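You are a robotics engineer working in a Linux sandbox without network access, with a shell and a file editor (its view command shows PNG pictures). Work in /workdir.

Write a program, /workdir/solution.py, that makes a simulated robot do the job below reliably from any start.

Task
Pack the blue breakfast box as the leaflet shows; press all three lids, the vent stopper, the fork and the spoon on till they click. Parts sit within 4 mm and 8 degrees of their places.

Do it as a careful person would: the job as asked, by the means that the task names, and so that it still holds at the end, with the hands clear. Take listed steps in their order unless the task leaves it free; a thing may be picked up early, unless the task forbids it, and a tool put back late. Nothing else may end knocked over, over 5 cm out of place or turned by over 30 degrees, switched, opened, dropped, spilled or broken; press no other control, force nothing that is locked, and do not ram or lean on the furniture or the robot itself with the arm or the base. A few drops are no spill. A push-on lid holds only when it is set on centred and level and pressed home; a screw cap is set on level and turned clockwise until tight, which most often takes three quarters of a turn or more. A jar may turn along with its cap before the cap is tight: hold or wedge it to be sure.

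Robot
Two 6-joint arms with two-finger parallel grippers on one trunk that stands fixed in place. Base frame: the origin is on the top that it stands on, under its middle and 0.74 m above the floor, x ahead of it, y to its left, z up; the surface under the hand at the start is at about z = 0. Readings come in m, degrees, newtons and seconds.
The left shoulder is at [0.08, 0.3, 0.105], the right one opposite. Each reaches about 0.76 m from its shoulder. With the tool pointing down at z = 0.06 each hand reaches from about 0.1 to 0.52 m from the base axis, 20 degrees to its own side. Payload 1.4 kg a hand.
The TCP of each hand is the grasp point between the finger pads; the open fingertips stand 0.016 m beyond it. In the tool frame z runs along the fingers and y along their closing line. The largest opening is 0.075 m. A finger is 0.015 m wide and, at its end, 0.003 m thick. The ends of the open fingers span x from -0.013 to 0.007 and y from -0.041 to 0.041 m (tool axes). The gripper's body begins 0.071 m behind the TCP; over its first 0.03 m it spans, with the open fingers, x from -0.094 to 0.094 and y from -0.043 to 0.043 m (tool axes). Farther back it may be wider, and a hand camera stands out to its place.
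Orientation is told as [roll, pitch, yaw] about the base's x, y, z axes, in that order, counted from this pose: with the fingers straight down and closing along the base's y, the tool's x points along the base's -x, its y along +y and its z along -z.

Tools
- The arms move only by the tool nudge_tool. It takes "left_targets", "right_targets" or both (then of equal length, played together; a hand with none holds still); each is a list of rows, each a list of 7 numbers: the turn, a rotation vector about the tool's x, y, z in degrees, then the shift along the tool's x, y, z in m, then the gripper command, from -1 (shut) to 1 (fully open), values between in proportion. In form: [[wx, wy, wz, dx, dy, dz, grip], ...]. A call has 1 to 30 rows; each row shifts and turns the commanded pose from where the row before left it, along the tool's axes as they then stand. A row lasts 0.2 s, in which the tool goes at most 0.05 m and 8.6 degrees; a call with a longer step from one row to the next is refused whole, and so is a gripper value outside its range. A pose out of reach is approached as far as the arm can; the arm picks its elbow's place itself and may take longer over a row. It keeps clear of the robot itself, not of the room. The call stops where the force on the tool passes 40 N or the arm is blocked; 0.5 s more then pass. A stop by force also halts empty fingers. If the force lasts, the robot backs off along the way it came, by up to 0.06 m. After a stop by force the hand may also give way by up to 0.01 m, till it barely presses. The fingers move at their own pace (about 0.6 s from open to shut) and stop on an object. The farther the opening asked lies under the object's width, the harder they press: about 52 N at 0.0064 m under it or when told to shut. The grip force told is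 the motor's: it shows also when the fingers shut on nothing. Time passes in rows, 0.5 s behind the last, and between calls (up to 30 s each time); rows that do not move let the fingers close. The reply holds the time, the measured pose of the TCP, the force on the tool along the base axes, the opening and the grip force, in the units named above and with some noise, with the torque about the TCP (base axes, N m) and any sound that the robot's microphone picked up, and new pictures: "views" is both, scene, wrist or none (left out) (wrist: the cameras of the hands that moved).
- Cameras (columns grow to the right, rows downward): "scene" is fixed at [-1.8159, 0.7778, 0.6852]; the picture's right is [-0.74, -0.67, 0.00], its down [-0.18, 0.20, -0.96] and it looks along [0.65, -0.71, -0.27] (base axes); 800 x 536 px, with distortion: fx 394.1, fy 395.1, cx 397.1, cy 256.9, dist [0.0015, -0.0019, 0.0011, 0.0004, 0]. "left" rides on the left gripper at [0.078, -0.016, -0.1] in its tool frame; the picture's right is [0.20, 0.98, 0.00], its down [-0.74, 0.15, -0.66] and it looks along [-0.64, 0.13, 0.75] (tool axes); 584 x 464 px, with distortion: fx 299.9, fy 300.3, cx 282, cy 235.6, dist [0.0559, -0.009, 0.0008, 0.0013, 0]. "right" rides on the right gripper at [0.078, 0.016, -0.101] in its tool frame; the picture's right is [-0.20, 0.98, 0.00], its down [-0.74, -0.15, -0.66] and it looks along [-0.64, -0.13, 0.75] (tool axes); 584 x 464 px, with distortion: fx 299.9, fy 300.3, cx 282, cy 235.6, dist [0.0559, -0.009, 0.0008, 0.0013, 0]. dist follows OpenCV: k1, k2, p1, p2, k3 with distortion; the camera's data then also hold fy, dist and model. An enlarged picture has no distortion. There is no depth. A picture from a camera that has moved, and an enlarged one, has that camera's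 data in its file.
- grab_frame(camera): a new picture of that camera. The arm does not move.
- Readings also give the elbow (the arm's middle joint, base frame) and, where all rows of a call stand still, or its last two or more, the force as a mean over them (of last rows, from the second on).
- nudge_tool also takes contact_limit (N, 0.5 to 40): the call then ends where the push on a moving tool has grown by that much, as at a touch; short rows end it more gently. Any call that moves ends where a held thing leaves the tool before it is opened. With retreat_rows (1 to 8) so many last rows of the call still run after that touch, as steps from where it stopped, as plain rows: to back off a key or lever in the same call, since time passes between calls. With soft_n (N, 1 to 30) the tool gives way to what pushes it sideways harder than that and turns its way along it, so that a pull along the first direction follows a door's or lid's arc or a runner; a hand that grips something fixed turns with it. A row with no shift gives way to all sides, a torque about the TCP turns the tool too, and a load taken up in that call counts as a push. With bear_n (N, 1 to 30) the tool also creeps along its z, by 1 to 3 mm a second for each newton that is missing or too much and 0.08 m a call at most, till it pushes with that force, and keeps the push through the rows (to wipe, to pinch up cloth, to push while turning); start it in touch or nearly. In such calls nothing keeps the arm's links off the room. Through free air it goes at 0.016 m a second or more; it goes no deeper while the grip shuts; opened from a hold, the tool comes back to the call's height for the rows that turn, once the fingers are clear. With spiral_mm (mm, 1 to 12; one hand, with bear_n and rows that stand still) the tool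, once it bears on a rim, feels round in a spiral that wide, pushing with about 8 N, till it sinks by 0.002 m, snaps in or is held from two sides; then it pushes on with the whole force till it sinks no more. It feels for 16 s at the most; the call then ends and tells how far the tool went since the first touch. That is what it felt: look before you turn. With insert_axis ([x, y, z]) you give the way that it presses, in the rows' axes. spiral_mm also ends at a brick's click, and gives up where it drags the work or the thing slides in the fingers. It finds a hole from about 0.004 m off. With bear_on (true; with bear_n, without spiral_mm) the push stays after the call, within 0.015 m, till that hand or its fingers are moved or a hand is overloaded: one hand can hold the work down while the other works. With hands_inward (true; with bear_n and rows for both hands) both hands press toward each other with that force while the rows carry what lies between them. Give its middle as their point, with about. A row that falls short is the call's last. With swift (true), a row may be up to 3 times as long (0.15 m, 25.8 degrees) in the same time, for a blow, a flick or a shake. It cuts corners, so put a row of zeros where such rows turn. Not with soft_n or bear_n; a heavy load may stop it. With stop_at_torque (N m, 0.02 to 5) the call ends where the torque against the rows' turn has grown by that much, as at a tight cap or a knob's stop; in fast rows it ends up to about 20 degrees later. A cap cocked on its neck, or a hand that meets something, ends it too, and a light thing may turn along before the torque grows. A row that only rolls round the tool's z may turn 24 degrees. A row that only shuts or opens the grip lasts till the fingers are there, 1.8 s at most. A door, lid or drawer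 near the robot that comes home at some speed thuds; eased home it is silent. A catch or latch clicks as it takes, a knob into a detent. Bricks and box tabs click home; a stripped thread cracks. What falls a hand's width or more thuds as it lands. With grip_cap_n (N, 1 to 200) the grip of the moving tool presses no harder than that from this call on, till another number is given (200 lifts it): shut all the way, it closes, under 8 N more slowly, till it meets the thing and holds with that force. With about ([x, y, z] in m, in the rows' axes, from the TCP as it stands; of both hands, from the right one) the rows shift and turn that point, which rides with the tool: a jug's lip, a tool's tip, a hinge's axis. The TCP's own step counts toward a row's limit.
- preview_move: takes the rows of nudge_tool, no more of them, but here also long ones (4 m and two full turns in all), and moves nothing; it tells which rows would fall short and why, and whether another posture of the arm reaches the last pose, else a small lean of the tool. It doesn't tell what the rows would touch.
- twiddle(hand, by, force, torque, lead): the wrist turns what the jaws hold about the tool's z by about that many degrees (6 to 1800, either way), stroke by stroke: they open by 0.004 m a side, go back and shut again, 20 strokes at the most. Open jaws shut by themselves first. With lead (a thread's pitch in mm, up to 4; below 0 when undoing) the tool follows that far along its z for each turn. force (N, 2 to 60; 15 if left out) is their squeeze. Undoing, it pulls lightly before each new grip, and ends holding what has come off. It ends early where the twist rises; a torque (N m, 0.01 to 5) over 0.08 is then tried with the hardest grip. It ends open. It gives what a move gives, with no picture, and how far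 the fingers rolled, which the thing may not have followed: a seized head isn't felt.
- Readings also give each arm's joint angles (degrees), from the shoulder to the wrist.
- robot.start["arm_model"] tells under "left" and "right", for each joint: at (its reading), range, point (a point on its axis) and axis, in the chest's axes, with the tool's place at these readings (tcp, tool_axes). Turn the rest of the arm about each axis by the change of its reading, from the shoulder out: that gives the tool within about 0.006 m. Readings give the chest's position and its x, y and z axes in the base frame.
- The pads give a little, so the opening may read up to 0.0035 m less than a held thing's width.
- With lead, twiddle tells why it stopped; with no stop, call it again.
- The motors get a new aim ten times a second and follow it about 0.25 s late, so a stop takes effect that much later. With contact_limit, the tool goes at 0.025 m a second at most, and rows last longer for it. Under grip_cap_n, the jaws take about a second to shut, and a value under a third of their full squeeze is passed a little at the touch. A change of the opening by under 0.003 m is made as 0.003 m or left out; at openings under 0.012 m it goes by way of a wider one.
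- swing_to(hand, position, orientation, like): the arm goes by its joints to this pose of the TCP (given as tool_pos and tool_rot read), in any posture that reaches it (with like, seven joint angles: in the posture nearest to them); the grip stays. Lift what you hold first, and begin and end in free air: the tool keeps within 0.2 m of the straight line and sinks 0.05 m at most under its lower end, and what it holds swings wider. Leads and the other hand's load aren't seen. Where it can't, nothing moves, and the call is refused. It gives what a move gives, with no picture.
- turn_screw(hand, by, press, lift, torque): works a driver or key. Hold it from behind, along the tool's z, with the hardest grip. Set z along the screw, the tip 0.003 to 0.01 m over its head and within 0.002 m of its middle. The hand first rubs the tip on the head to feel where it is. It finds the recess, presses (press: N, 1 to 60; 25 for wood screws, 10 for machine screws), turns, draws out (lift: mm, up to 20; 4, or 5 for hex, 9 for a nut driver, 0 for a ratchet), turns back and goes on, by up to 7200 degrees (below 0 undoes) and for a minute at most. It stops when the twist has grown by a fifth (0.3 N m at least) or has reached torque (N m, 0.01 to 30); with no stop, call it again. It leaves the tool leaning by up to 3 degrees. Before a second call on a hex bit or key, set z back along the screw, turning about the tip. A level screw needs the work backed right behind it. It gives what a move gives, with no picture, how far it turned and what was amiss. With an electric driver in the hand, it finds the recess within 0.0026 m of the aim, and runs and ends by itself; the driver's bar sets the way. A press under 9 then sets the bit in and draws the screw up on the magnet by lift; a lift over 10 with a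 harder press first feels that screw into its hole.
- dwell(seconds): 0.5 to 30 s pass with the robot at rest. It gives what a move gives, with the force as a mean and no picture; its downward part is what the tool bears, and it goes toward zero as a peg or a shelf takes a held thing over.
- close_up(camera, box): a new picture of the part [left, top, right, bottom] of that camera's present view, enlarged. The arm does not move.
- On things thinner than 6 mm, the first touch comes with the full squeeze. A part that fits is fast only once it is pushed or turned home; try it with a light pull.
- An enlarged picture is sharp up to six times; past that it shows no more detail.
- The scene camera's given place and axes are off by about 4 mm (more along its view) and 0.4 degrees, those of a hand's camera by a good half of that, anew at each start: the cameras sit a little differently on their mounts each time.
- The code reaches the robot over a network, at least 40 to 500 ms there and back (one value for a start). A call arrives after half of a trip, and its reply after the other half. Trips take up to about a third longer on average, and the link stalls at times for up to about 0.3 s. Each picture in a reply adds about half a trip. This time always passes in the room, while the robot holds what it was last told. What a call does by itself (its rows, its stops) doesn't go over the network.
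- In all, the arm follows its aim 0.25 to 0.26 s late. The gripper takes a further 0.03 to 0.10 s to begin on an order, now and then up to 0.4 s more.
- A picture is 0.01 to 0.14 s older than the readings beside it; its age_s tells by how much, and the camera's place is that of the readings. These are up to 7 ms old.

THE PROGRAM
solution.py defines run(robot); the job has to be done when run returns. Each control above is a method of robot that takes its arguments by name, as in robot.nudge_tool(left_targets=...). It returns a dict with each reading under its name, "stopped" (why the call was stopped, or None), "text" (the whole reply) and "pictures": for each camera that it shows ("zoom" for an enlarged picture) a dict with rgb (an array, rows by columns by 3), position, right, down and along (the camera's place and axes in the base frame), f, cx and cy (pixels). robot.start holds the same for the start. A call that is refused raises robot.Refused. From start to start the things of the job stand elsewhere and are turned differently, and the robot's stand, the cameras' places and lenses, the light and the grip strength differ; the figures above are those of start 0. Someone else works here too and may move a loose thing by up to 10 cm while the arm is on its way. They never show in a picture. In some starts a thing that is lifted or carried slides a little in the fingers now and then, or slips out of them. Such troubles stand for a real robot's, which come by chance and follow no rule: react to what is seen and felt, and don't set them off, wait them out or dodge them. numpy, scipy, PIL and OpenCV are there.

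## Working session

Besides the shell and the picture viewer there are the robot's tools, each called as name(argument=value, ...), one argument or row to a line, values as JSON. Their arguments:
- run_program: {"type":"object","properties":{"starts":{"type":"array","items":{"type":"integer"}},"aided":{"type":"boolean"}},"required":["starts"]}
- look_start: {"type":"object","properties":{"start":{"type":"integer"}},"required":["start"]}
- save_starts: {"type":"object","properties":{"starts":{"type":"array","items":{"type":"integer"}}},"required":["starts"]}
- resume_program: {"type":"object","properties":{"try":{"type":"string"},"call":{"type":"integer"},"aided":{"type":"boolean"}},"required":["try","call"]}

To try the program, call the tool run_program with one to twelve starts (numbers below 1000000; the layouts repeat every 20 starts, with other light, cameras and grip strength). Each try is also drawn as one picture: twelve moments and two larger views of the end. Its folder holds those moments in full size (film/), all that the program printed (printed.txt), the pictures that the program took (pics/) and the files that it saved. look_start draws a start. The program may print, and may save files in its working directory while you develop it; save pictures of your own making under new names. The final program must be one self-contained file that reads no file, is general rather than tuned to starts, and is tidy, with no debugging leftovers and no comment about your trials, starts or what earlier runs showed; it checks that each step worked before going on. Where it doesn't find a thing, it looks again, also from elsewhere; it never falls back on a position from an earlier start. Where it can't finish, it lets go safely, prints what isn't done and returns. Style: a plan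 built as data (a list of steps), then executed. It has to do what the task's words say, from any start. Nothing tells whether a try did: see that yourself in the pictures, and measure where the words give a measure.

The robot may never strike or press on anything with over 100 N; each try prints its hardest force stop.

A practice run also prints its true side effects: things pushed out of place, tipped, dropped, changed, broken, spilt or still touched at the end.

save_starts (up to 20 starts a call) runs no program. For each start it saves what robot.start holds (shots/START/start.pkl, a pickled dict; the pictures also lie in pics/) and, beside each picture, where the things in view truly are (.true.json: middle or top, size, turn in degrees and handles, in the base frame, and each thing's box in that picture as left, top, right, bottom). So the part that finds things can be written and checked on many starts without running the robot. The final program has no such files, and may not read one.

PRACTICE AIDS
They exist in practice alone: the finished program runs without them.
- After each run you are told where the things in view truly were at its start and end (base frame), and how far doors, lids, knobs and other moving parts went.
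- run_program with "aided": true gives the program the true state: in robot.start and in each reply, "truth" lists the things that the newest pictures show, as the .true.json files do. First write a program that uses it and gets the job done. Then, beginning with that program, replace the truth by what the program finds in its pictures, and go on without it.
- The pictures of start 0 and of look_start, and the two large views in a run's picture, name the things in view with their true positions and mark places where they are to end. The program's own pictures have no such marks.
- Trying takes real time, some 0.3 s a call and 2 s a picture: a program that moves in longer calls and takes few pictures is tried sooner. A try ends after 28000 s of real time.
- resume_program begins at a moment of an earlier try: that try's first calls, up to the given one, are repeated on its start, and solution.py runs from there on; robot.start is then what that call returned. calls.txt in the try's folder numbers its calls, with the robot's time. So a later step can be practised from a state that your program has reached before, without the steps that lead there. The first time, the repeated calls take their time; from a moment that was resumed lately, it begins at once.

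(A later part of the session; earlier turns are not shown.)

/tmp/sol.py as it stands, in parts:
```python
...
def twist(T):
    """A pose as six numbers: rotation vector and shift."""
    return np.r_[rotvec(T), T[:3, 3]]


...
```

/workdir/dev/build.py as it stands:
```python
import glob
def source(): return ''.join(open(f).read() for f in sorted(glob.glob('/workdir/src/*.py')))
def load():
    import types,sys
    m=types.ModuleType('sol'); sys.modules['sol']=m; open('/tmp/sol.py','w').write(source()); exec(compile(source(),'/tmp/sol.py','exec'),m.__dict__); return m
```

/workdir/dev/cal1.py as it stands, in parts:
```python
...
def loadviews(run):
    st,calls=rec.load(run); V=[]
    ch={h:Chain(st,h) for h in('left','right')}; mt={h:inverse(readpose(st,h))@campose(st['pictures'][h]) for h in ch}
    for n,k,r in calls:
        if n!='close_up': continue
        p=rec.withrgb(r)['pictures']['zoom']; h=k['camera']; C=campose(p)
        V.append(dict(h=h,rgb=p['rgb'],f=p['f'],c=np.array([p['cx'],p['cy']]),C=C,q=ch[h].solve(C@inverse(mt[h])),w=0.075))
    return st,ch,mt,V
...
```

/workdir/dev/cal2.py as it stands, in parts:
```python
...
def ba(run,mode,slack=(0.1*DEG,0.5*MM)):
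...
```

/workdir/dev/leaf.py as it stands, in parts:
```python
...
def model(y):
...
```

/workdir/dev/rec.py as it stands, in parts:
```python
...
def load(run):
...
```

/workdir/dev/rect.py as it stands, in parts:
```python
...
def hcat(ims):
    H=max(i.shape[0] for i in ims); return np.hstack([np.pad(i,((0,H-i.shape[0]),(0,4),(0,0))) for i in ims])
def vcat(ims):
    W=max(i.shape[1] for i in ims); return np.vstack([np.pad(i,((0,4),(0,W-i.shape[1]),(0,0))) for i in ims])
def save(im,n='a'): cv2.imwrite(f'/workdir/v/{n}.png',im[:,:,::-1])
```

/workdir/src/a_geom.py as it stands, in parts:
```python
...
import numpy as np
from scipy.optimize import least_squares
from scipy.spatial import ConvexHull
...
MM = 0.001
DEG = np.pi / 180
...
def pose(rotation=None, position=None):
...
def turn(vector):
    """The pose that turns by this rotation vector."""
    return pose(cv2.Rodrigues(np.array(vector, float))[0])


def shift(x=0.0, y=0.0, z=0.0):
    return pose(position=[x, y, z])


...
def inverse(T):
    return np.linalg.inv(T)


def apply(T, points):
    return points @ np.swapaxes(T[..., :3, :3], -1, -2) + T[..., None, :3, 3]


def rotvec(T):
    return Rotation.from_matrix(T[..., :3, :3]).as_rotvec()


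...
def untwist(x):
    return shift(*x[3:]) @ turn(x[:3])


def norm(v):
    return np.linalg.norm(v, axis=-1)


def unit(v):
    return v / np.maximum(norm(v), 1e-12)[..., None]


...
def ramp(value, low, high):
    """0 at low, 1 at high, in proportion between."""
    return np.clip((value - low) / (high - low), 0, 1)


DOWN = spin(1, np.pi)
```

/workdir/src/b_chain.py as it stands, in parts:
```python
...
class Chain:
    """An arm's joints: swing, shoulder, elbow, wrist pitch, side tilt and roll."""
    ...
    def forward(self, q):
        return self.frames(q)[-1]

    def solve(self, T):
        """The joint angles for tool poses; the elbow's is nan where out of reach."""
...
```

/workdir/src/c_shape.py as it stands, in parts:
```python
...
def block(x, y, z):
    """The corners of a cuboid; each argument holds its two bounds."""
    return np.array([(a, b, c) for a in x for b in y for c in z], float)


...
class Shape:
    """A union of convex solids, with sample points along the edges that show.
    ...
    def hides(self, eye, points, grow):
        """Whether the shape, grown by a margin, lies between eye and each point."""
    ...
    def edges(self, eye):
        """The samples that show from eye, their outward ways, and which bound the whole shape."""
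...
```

View /workdir/v/a.png

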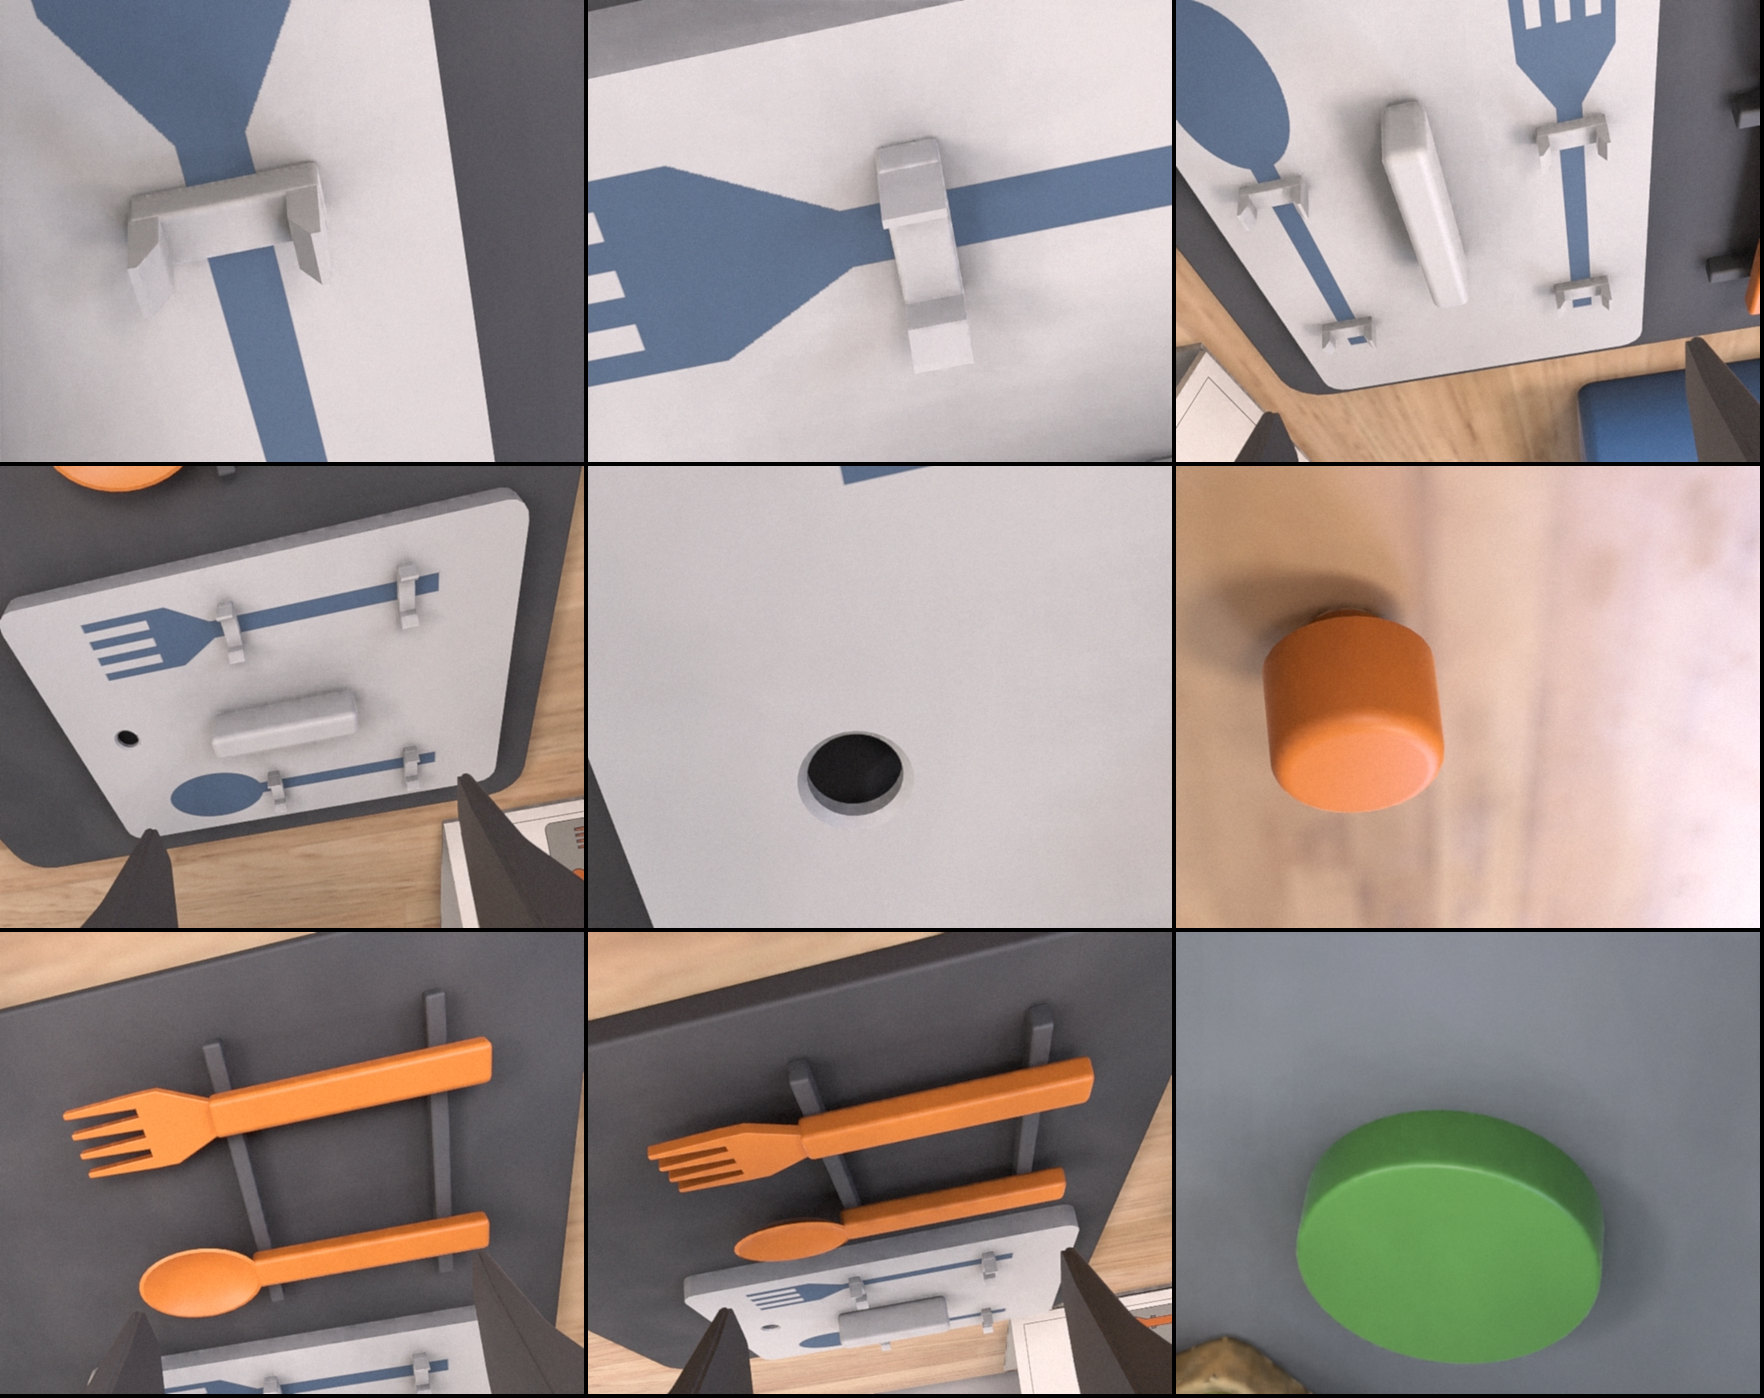

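```bash
cd /workdir; cat >> src/b_chain.py <<'E'

    def loads(self, q):
        """Gravity's torque on the shoulder, elbow, wrist pitch and side tilt, in N m."""
        shoulder, elbow, end, wrist, tool = (T[..., :3, :] for T in self.frames(q))
        masses = [(tool @ [-0.01, 0, -0.11, 1], 9), (end[..., 3], 9), (elbow[..., 3], 12)]
        joints = [(shoulder, shoulder[..., 1], 3), (elbow, elbow[..., 1], 2),
                  (end, end[..., 1], 1), (wrist, end[..., 0], 1)]
        return np.stack([sum(weight * np.cross(at - frame[..., 3], axis)[..., 2] for at, weight in masses[:n])
                         for frame, axis, n in joints], axis=-1)


class Model:
    """Where a hand and its camera truly are, given the joint readings.

    The errors are: joint offsets, the arm's foot, the camera's mount, and the
    give and the play of the joints that carry weight.
    """
    USUAL = np.r_[np.zeros(6), 0, -0.9 * DEG, 0, 0, 0, -5 * MM, np.zeros(6), np.array([3, -5, 0, 30, 20, 6]) * DEG / 100]
    DOUBT = np.r_[np.array([1.5, 0.6, 1, 2.5, 2.5, 2.5, 0.25, 0.4, 0.01]) * DEG, np.array([2, 2, 3]) * MM,
                  [0.22 * DEG] * 3, np.array([2, 2, 3]) * MM, np.array([3, 8, 40, 30, 10, 8]) * DEG / 100]

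    def __init__(self, start, hand):
        self.chain = Chain(start, hand)
        self.told_mount = inverse(read_pose(start, hand)) @ camera_pose(start['pictures'][hand])
        self.set(self.USUAL)

    def set(self, errors):
        self.errors = errors
        self.foot = shift(*self.chain.base[:2]) @ untwist(errors[6:12]) @ shift(*-self.chain.base[:2])
        self.mount = self.told_mount @ untwist(errors[12:18])

    def slack(self, q):
        loads = self.chain.loads(q)
        slack = np.zeros(np.shape(q)) + self.errors[:6]
        slack[..., 1:5] += loads * self.errors[18:22]
        slack[..., [1, 4]] += np.tanh(10 * loads[..., [0, 3]]) * self.errors[22:]
        return slack

    def tool(self, q):
        return self.foot @ self.chain.forward(q + self.slack(q))

    def joints(self, T):
        """The readings at which the tool truly has the pose T."""
        q = self.chain.solve(inverse(self.foot) @ T)
        return q - self.slack(q - self.errors[:6])


def read_pose(reply, hand):
    angles = Rotation.from_euler('xyz', reply[hand + '_tool_rot'], degrees=True)
    return pose(angles.as_matrix(), reply[hand + '_tool_pos']) @ DOWN


def camera_pose(picture):
    u, _, v = np.linalg.svd(np.c_[picture['right'], picture['down'], picture['along']])
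    return pose(u @ v, picture['position'])
E
cat > src/e_view.py <<'E'


# ------------------------------------------------------------------ pictures

class View:
    """An undistorted picture from a hand camera."""

    def __init__(self, model, picture, opening):
        self.model, self.opening = model, opening
        self.rgb = cv2.GaussianBlur(picture['rgb'], (0, 0), 0.6)
        self.f, self.centre = picture['f'], np.array([picture['cx'], picture['cy']])
        self.size = np.array(self.rgb.shape[1::-1])
        self.q = model.chain.solve(camera_pose(picture) @ inverse(model.told_mount))
        self.masks = {}
        self.place(model.tool(self.q) @ model.mount)

    def place(self, camera):
        self.camera, self.eye = camera, camera[:3, 3]
        self.tool = camera @ inverse(self.model.mount)

    def pixels(self, points):
        local = (points - self.eye) @ self.camera[:3, :3]
        return local[..., :2] / np.maximum(local[..., 2:], 1e-3) * self.f + self.centre

    def rays(self, pixels):
        """The ways to these pixels, in the camera's axes."""
        return np.c_[(pixels - self.centre) / self.f, np.ones(len(pixels))]

    def sample(self, image, points):
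        """An image's values at a table of points."""
        return cv2.remap(image, self.pixels(points).astype(np.float32), None, cv2.INTER_LINEAR,
                         borderMode=cv2.BORDER_REPLICATE)

    def shows(self, points, screens=(), margin=1.5 * MM):
        """Which points are in the picture, clear of the hand and the screens."""
        pixels = self.pixels(points)
        shown = ((pixels > 4) & (pixels < self.size - 5)).all(1)
        for shape, T in hand_shapes(self.tool, self.opening) + list(screens):
            local = inverse(T)
            shown[shown] = ~shape.hides(apply(local, self.eye)[0], apply(local, points[shown]), margin)
        return shown

    def mask(self, colour):
        """How much each pixel looks like the colour, from 0 to 1."""
        if colour not in self.masks:
            self.masks[colour] = (255 * likeness(self.rgb, self.model.wood, colour)).astype(np.uint8)
        return self.masks[colour].astype(np.float32) / 255


@dataclass
class Guess:
    """A shape's pose, with its doubt about and along the axes of a frame."""
    shape: Shape
    colour: str
    pose: np.ndarray
    doubt: np.ndarray
    frame: np.ndarray = None
    seen: float = 0.0
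    match: float = 0.0
    covariance: np.ndarray = None


def doubt(lean, yaw, side, height):
    """A doubt from its values in degrees and mm."""
    return np.array([lean * DEG, lean * DEG, yaw * DEG, side * MM, side * MM, height * MM])


def trace(view, guess, screens, reach):
    """Looks for the guess's edges within reach.

    Gives the edge points on the shape, the planes through the eye on which they
    were found, the weight and precision of each, and whether its colour is right.
    """
    shape, T = guess.shape, guess.pose
    index, outward, outer = shape.edges(apply(inverse(T), view.eye)[0])
    coarse = reach > 3 * MM
    keep = view.shows(apply(T, shape.points[index]), screens) & (outer | (not coarse))
    if keep.sum() < 3:
        return None
    index, outward, outer = index[keep], outward[keep] @ T[:3, :3].T, outer[keep]
    points, along = apply(T, shape.points[index]), shape.tangents[index] @ T[:3, :3].T
    ray = points - view.eye
    pixel = norm(ray) / view.f
    span = np.maximum(reach, 4.5 * pixel)
    steps = np.linspace(-1, 1, 29)
    lines = points[:, None] + (span[:, None] * steps)[..., None] * outward[:, None]
    colours = sum(view.sample(view.rgb, lines + side * along[:, None]).astype(np.float32)
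                  for side in (-0.7 * MM, 0, 0.7 * MM)) / 3
    like = view.sample(view.mask(guess.colour), lines)
    edge = norm(gaussian_filter1d(colours, 1.4, axis=1, order=1)) / (colours.mean((1, 2))[:, None] + 30)
    drop = np.maximum(-gaussian_filter1d(like, 2.0, axis=1, order=1) * 5, 0)
    score = drop if coarse else edge * np.where(outer[:, None], 10 + 40 * drop, 20)
    peak = (score >= np.roll(score, 1, 1)) & (score > np.roll(score, -1, 1)) & (np.abs(steps) < 0.9)
    best = (peak * score * np.exp(-1.5 * steps ** 2)).argmax(1).clip(1, len(steps) - 2)
    before, top, after = (score[np.arange(len(best)), best + i] for i in (-1, 0, 1))
    offset = steps[best] + (after - before) / np.maximum(2 * top - before - after, 1e-6) / 28
    planes = unit(outward - (offset.clip(-1, 1) * span / (ray * ray).sum(1))[:, None] * ray)
    lengths = shape.lengths[index] * norm(np.cross(along, unit(ray)))
    found = ramp(top, 0.1, 0.5) * peak.any(1)
    precision = np.hypot(0.3 * reach, 0.6 * pixel)
    right = np.where(outer, like[:, 6:12].max(1), np.nan)
    return shape.points[index], planes @ view.camera[:3, :3], lengths, found, precision, right


def fit(views, guesses, screens=(), reach=10 * MM, loose=()):
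    """Moves the guesses, and the loose views, until the edges lie on those seen."""
    frames = [shift(*apply(g.pose, g.shape.middle)[0]) if g.frame is None else g.frame for g in guesses]
    frames += [frames[0]] * len(loose)
    doubts = np.concatenate([g.doubt for g in guesses] + [doubt(0.3, 0.3, 3, 2)] * len(loose))
    homes = [g.pose for g in guesses] + [v.camera for v in loose]
    errors = np.zeros((len(frames), 6))
    reaches = [r for r in reach * 0.6 ** np.arange(9) if r > 1.2 * MM] + [1.2 * MM, 1 * MM]
    for reach in reaches:
        traces = [(view, i, trace(view, g, [(o.shape, o.pose) for o in guesses if o is not g] + list(screens), reach))
                  for view in views for i, g in enumerate(guesses)]
        for _ in range(3):
            normal, pull = np.diag(doubts ** -2), -errors.ravel() / doubts ** 2
            tally = np.zeros((len(guesses), 4))
            for view, i, (local, planes, lengths, found, precision, right) in (t for t in traces if t[2]):
                points, planes = apply(guesses[i].pose, local), planes @ view.camera[:3, :3].T
                miss = (planes * (points - view.eye)).sum(1)
                slope = np.zeros((len(points), len(frames), 6))
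                for k, sign in [(i, 1)] + [(len(guesses) + n, -1) for n, v in enumerate(loose) if v is view]:
                    axes, origin = frames[k][:3, :3], frames[k][:3, 3] + frames[k][:3, :3] @ errors[k, 3:]
                    slope[:, k] = sign * np.c_[np.cross(points - origin, planes) @ axes, planes @ axes]
                slope = slope.reshape(len(points), -1)
                weight = found * lengths / (8 * MM) / (precision ** 2 + miss ** 2)
                normal += slope.T @ (weight[:, None] * slope)
                pull -= slope.T @ (weight * miss)
                tally[i] += [lengths.sum(), lengths @ (found * (np.abs(miss) < 2 * precision)),
                             lengths @ np.isfinite(right), np.nansum(lengths * right)]
            for k, step in enumerate(np.linalg.solve(normal, pull).reshape(-1, 6)):
                errors[k] = np.r_[rotvec(turn(step[:3]) @ turn(errors[k, :3])), errors[k, 3:] + step[3:]]
                moved = frames[k] @ untwist(errors[k]) @ inverse(frames[k]) @ homes[k]
                if k < len(guesses):
                    guesses[k].pose = moved
                else:
                    loose[k - len(guesses)].place(moved)
    for i, (guess, (seen, found, outer, right)) in enumerate(zip(guesses, tally)):
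        guess.seen, guess.match = seen, found / (seen + 1e-9) * (right + 1e-9) / (outer + 1e-9)
        guess.covariance = np.linalg.inv(normal)[6 * i:6 * i + 6, 6 * i:6 * i + 6]
E
sed -i 's/^from scipy.optimize import least_squares/from scipy.ndimage import gaussian_filter1d\nfrom scipy.optimize import least_squares/' src/a_geom.py
cat > src/d_parts.py <<'E'


FINGER = [np.array([(7, 0, 16), (-5, 0, 16), (7, 3, 16), (-5, 3, 16), (7, 0, -60), (7, 26, -60), (-76, 0, -60), (-76, 26, -60)], float)]
FINGERS = [Shape([s * [1, side, 1] for s in FINGER], spacing=1.5) for side in (1, -1)]
PALM = Shape([block((-62, 10), (-78, 78), (-95, -58))])


def hand_shapes(tool, opening):
    return [(FINGERS[0], tool @ shift(y=opening / 2)), (FINGERS[1], tool @ shift(y=-opening / 2)), (PALM, tool)]


def likeness(rgb, wood, colour):
    return np.ones(rgb.shape[:2], np.float32)
E
cd dev; cat > fing.py <<'E'
from cal1 import *
from rect import hcat,vcat,save
rows=[]
for s in (0,2,5,15):
    run=f'../runs/008_start{s}'; st,ch,mt,V=loadviews(run); out,_=pickle.load(open(run+'/ba.pkl','rb')); row=[]
    for k,h in enumerate(('left','right')):
        im=np.mean([v['rgb'] for v in V[8*k:8*k+8]],0); v=V[8*k]; M=mt[h]@untwist(out[h]['m'])
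        pr=lambda P:(lambda L:L[:,:2]/L[:,2:]*v['f']+v['c'])(apply(inverse(M),P))
        for sd in (1,-1):
            P=np.array([(7,38.5+24*0.27+2,-8),(7,40.5,16),(-5,40.5,16),(-5,37.5,16),(7,37.5,16),(7,37.5,-8),(7,37.5,16),(-5,37.5,16),(-5-22.4,37.5,-8)])*[1,sd,1]*MM; uv=pr(P)
            x0,y0=(uv[3]-[22,8]).astype(int); c=cv2.resize(im[y0:y0+44,x0:x0+44].astype(np.uint8),None,fx=7,fy=7,interpolation=cv2.INTER_CUBIC)
            c=((c/255.)**0.7*255).astype(np.uint8)
            cv2.polylines(c,[(((uv-[x0,y0])+0.5)*7-0.5).round().astype(np.int32)],False,(0,255,255),1); row.append(c)
    rows.append(hcat(row))
save(vcat(rows))
E
python fing.py
```

```text
(no output)
```

View /workdir/v/a.png

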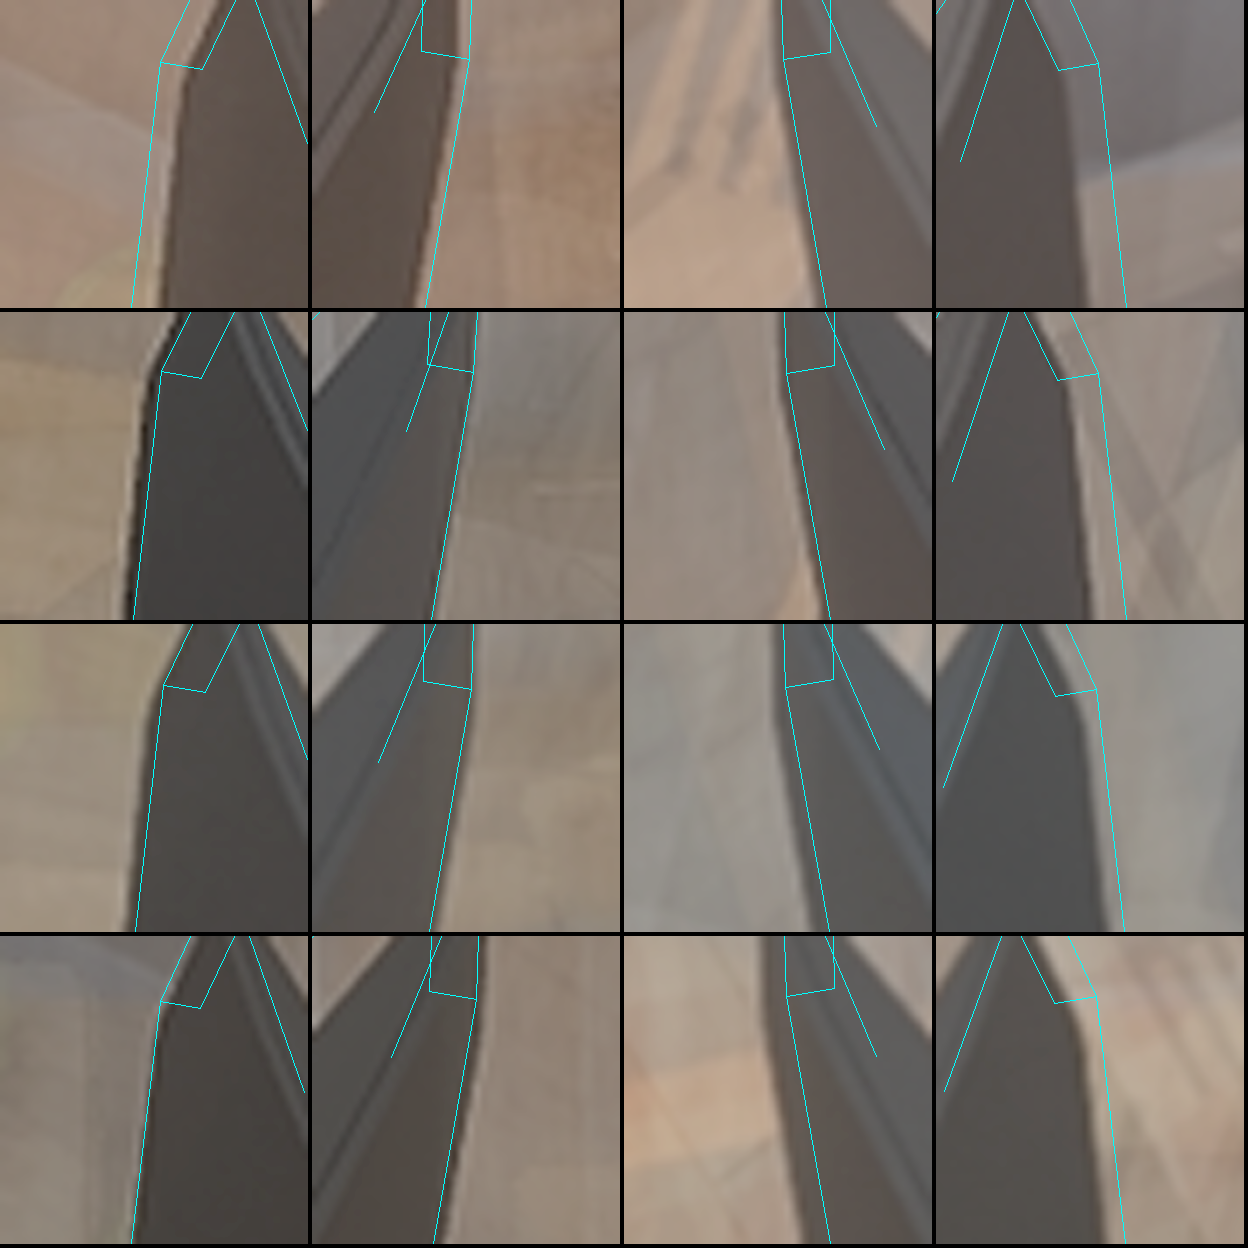

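```bash
cd /workdir/dev; export OMP_NUM_THREADS=1 OPENBLAS_NUM_THREADS=1; (python cal2.py ombsp ../runs/008_start{0,1,2,3,4,5} > /tmp/a.txt &  python cal2.py ombsp ../runs/008_start{6,8,9,10,13,15} >/tmp/b.txt; wait); cat > fing.py <<'E'
from cal1 import *
from rect import hcat,vcat,save
import sol
from scipy.ndimage import map_coordinates
def finger(p):
    # x at tip, x of heel, thickness, outer slope, flare slope, inner offset on flare, straight edge slope, z tip
    xa,xb,t,so,sf,yi,sx,zt,y0=p; L=50
    return np.array([(xa,y0,zt),(xb,y0,zt),(xa,t,zt),(xb,t,zt),(xa+sx*L,y0,zt-L),(xa+sx*L,t+so*L,zt-L),(xb-sf*L,y0+yi*L,zt-L),(xb-sf*L,t+so*L,zt-L)])
def sd2(uv,pts):
    e=ConvexHull(uv).equations; return (pts@e[:,:2].T+e[:,2]).max(1)
data=[]
for s in (0,1,2,3,4,5,6,8,9,10,13,15):
    run=f'../runs/008_start{s}'; st,ch,mt,V=loadviews(run); out,_=pickle.load(open(run+'/ba.pkl','rb'))
    for k,h in enumerate(('left','right')):
        im=np.mean([v['rgb'] for v in V[8*k:8*k+8]],0).mean(2); v=V[8*k]; M=mt[h]@untwist(out[h]['m'])
        g=cv2.GaussianBlur(im,(0,0),0.9); gx=cv2.Sobel(g,6,1,0)/8; gy=cv2.Sobel(g,6,0,1)/8; mag=np.hypot(gx,gy); P=[]
        for sd in (1,-1):
            L=apply(inverse(M),(finger([7,-5,3,.27,.93,0,0,16,0])+[0,37.5,0])*[1,sd,1]*MM); uv=L[:,:2]/L[:,2:]*v['f']+v['c']
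            ys,xs=np.nonzero(mag>4); pts=np.c_[xs,ys].astype(float); e=ConvexHull(uv).equations; dd=pts@e[:,:2].T+e[:,2]; n=e[dd.argmax(1),:2]
            ok=(np.abs(dd.max(1))<5)&(ys<uv[:,1].min()+np.where(n[:,0]*sd>0,30,75))&((gx[ys,xs]*n[:,0]+gy[ys,xs]*n[:,1])>0.8*mag[ys,xs]); xs,ys=xs[ok],ys[ok]
            d=np.c_[gx[ys,xs],gy[ys,xs]]/mag[ys,xs][:,None]; m0=mag[ys,xs]; a,b=[map_coordinates(mag,[ys+q*d[:,1],xs+q*d[:,0]],order=1) for q in(-1,1)]
            ok=(m0>a)&(m0>=b)&(m0>0.35*np.percentile(m0,95)); P.append((np.c_[xs,ys]+d*((b-a)/(2*(2*m0-a-b)+1e-9))[:,None])[ok])
        data.append((s,h,M,v['f'],v['c'],P,im,mt[h]))
p0=np.array([7,-5,3,.27,.93,0,0,16,0.]); ps=np.array([.3,3,2,.2,.3,.1,.02,.3,.2])
ms=np.r_[0.08*DEG,0.15*DEG,0.15*DEG,0.7*MM,0.5*MM,1.8*MM]
def res(x):
    F=finger(p0+x[:9]*ps); o=[]
    for i,(s,h,M,f,c,P,im,_) in enumerate(data):
        Mi=inverse(M@untwist(x[9+6*i:15+6*i]*ms))
        for sd,pts in zip((1,-1),P):
            L=apply(Mi,(F+[0,37.5,0])*[1,sd,1]*MM); o.append(sd2(L[:,:2]/L[:,2:]*f+c,pts)/0.8)
    return np.r_[np.concatenate(o),x]
r=least_squares(res,np.zeros(9+6*24),loss='soft_l1',max_nfev=25); x=r.x; p=p0+x[:9]*ps
print(p,'res',np.median(np.abs(r.fun[:-len(x)]))*.8); d=x[9:].reshape(-1,6)*ms/np.r_[[DEG]*3,[MM]*3]; print(d.mean(0),d.std(0)); print(d[::2].mean(0),d[1::2].mean(0))
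tot=np.array([twist(inverse(D[7])@D[2]@untwist(x[9+6*i:15+6*i]*ms)) for i,D in enumerate(data)])/np.r_[[DEG]*3,[MM]*3]; print('total mount',tot.mean(0),tot.std(0))
rows=[]
for i in (0,1,4,5,22,23):
    s,h,M,f,c,P,im,_=data[i]; row=[]
    for sd,pts in zip((1,-1),P):
        L=apply(inverse(M@untwist(x[9+6*i:15+6*i]*ms)),(finger(p)+[0,37.5,0])*[1,sd,1]*MM); uv=L[:,:2]/L[:,2:]*f+c; uv=uv[ConvexHull(uv).vertices]
        x0,y0=(uv[uv[:,1].argmin()]-[35,6]).astype(int); cc=cv2.resize(cv2.cvtColor(im[y0:y0+85,x0:x0+70].astype(np.uint8),8),None,fx=4,fy=4,interpolation=cv2.INTER_CUBIC)
        cv2.polylines(cc,[(((uv-[x0,y0])+0.5)*4-0.5).round().astype(np.int32)],True,(0,255,255),1)
        for q in pts: cv2.circle(cc,tuple((((q-[x0,y0])+0.5)*4-0.5).round().astype(int).tolist()),1,(255,0,0),-1)
        row.append(cc)
    rows.append(hcat(row))
save(vcat([hcat(rows[:3]),hcat(rows[3:])]))
E
python fing.py
```

```text
[ 5.55 -5.61  2.74  0.17  0.88  0.01  0.01 14.74 -0.01] res 0.08108457767087884
[ 0.    0.02 -0.    0.27 -0.07 -0.1 ] [0.02 0.04 0.1  0.6  0.84 2.9 ]
[ 0.    0.    0.03  0.01 -0.11 -0.22] [ 0.    0.04 -0.03  0.52 -0.03  0.02]
total mount [-0.02  0.04  0.02  0.28  0.27 -0.29] [0.09 0.14 0.19 1.57 1.7  3.16]
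```

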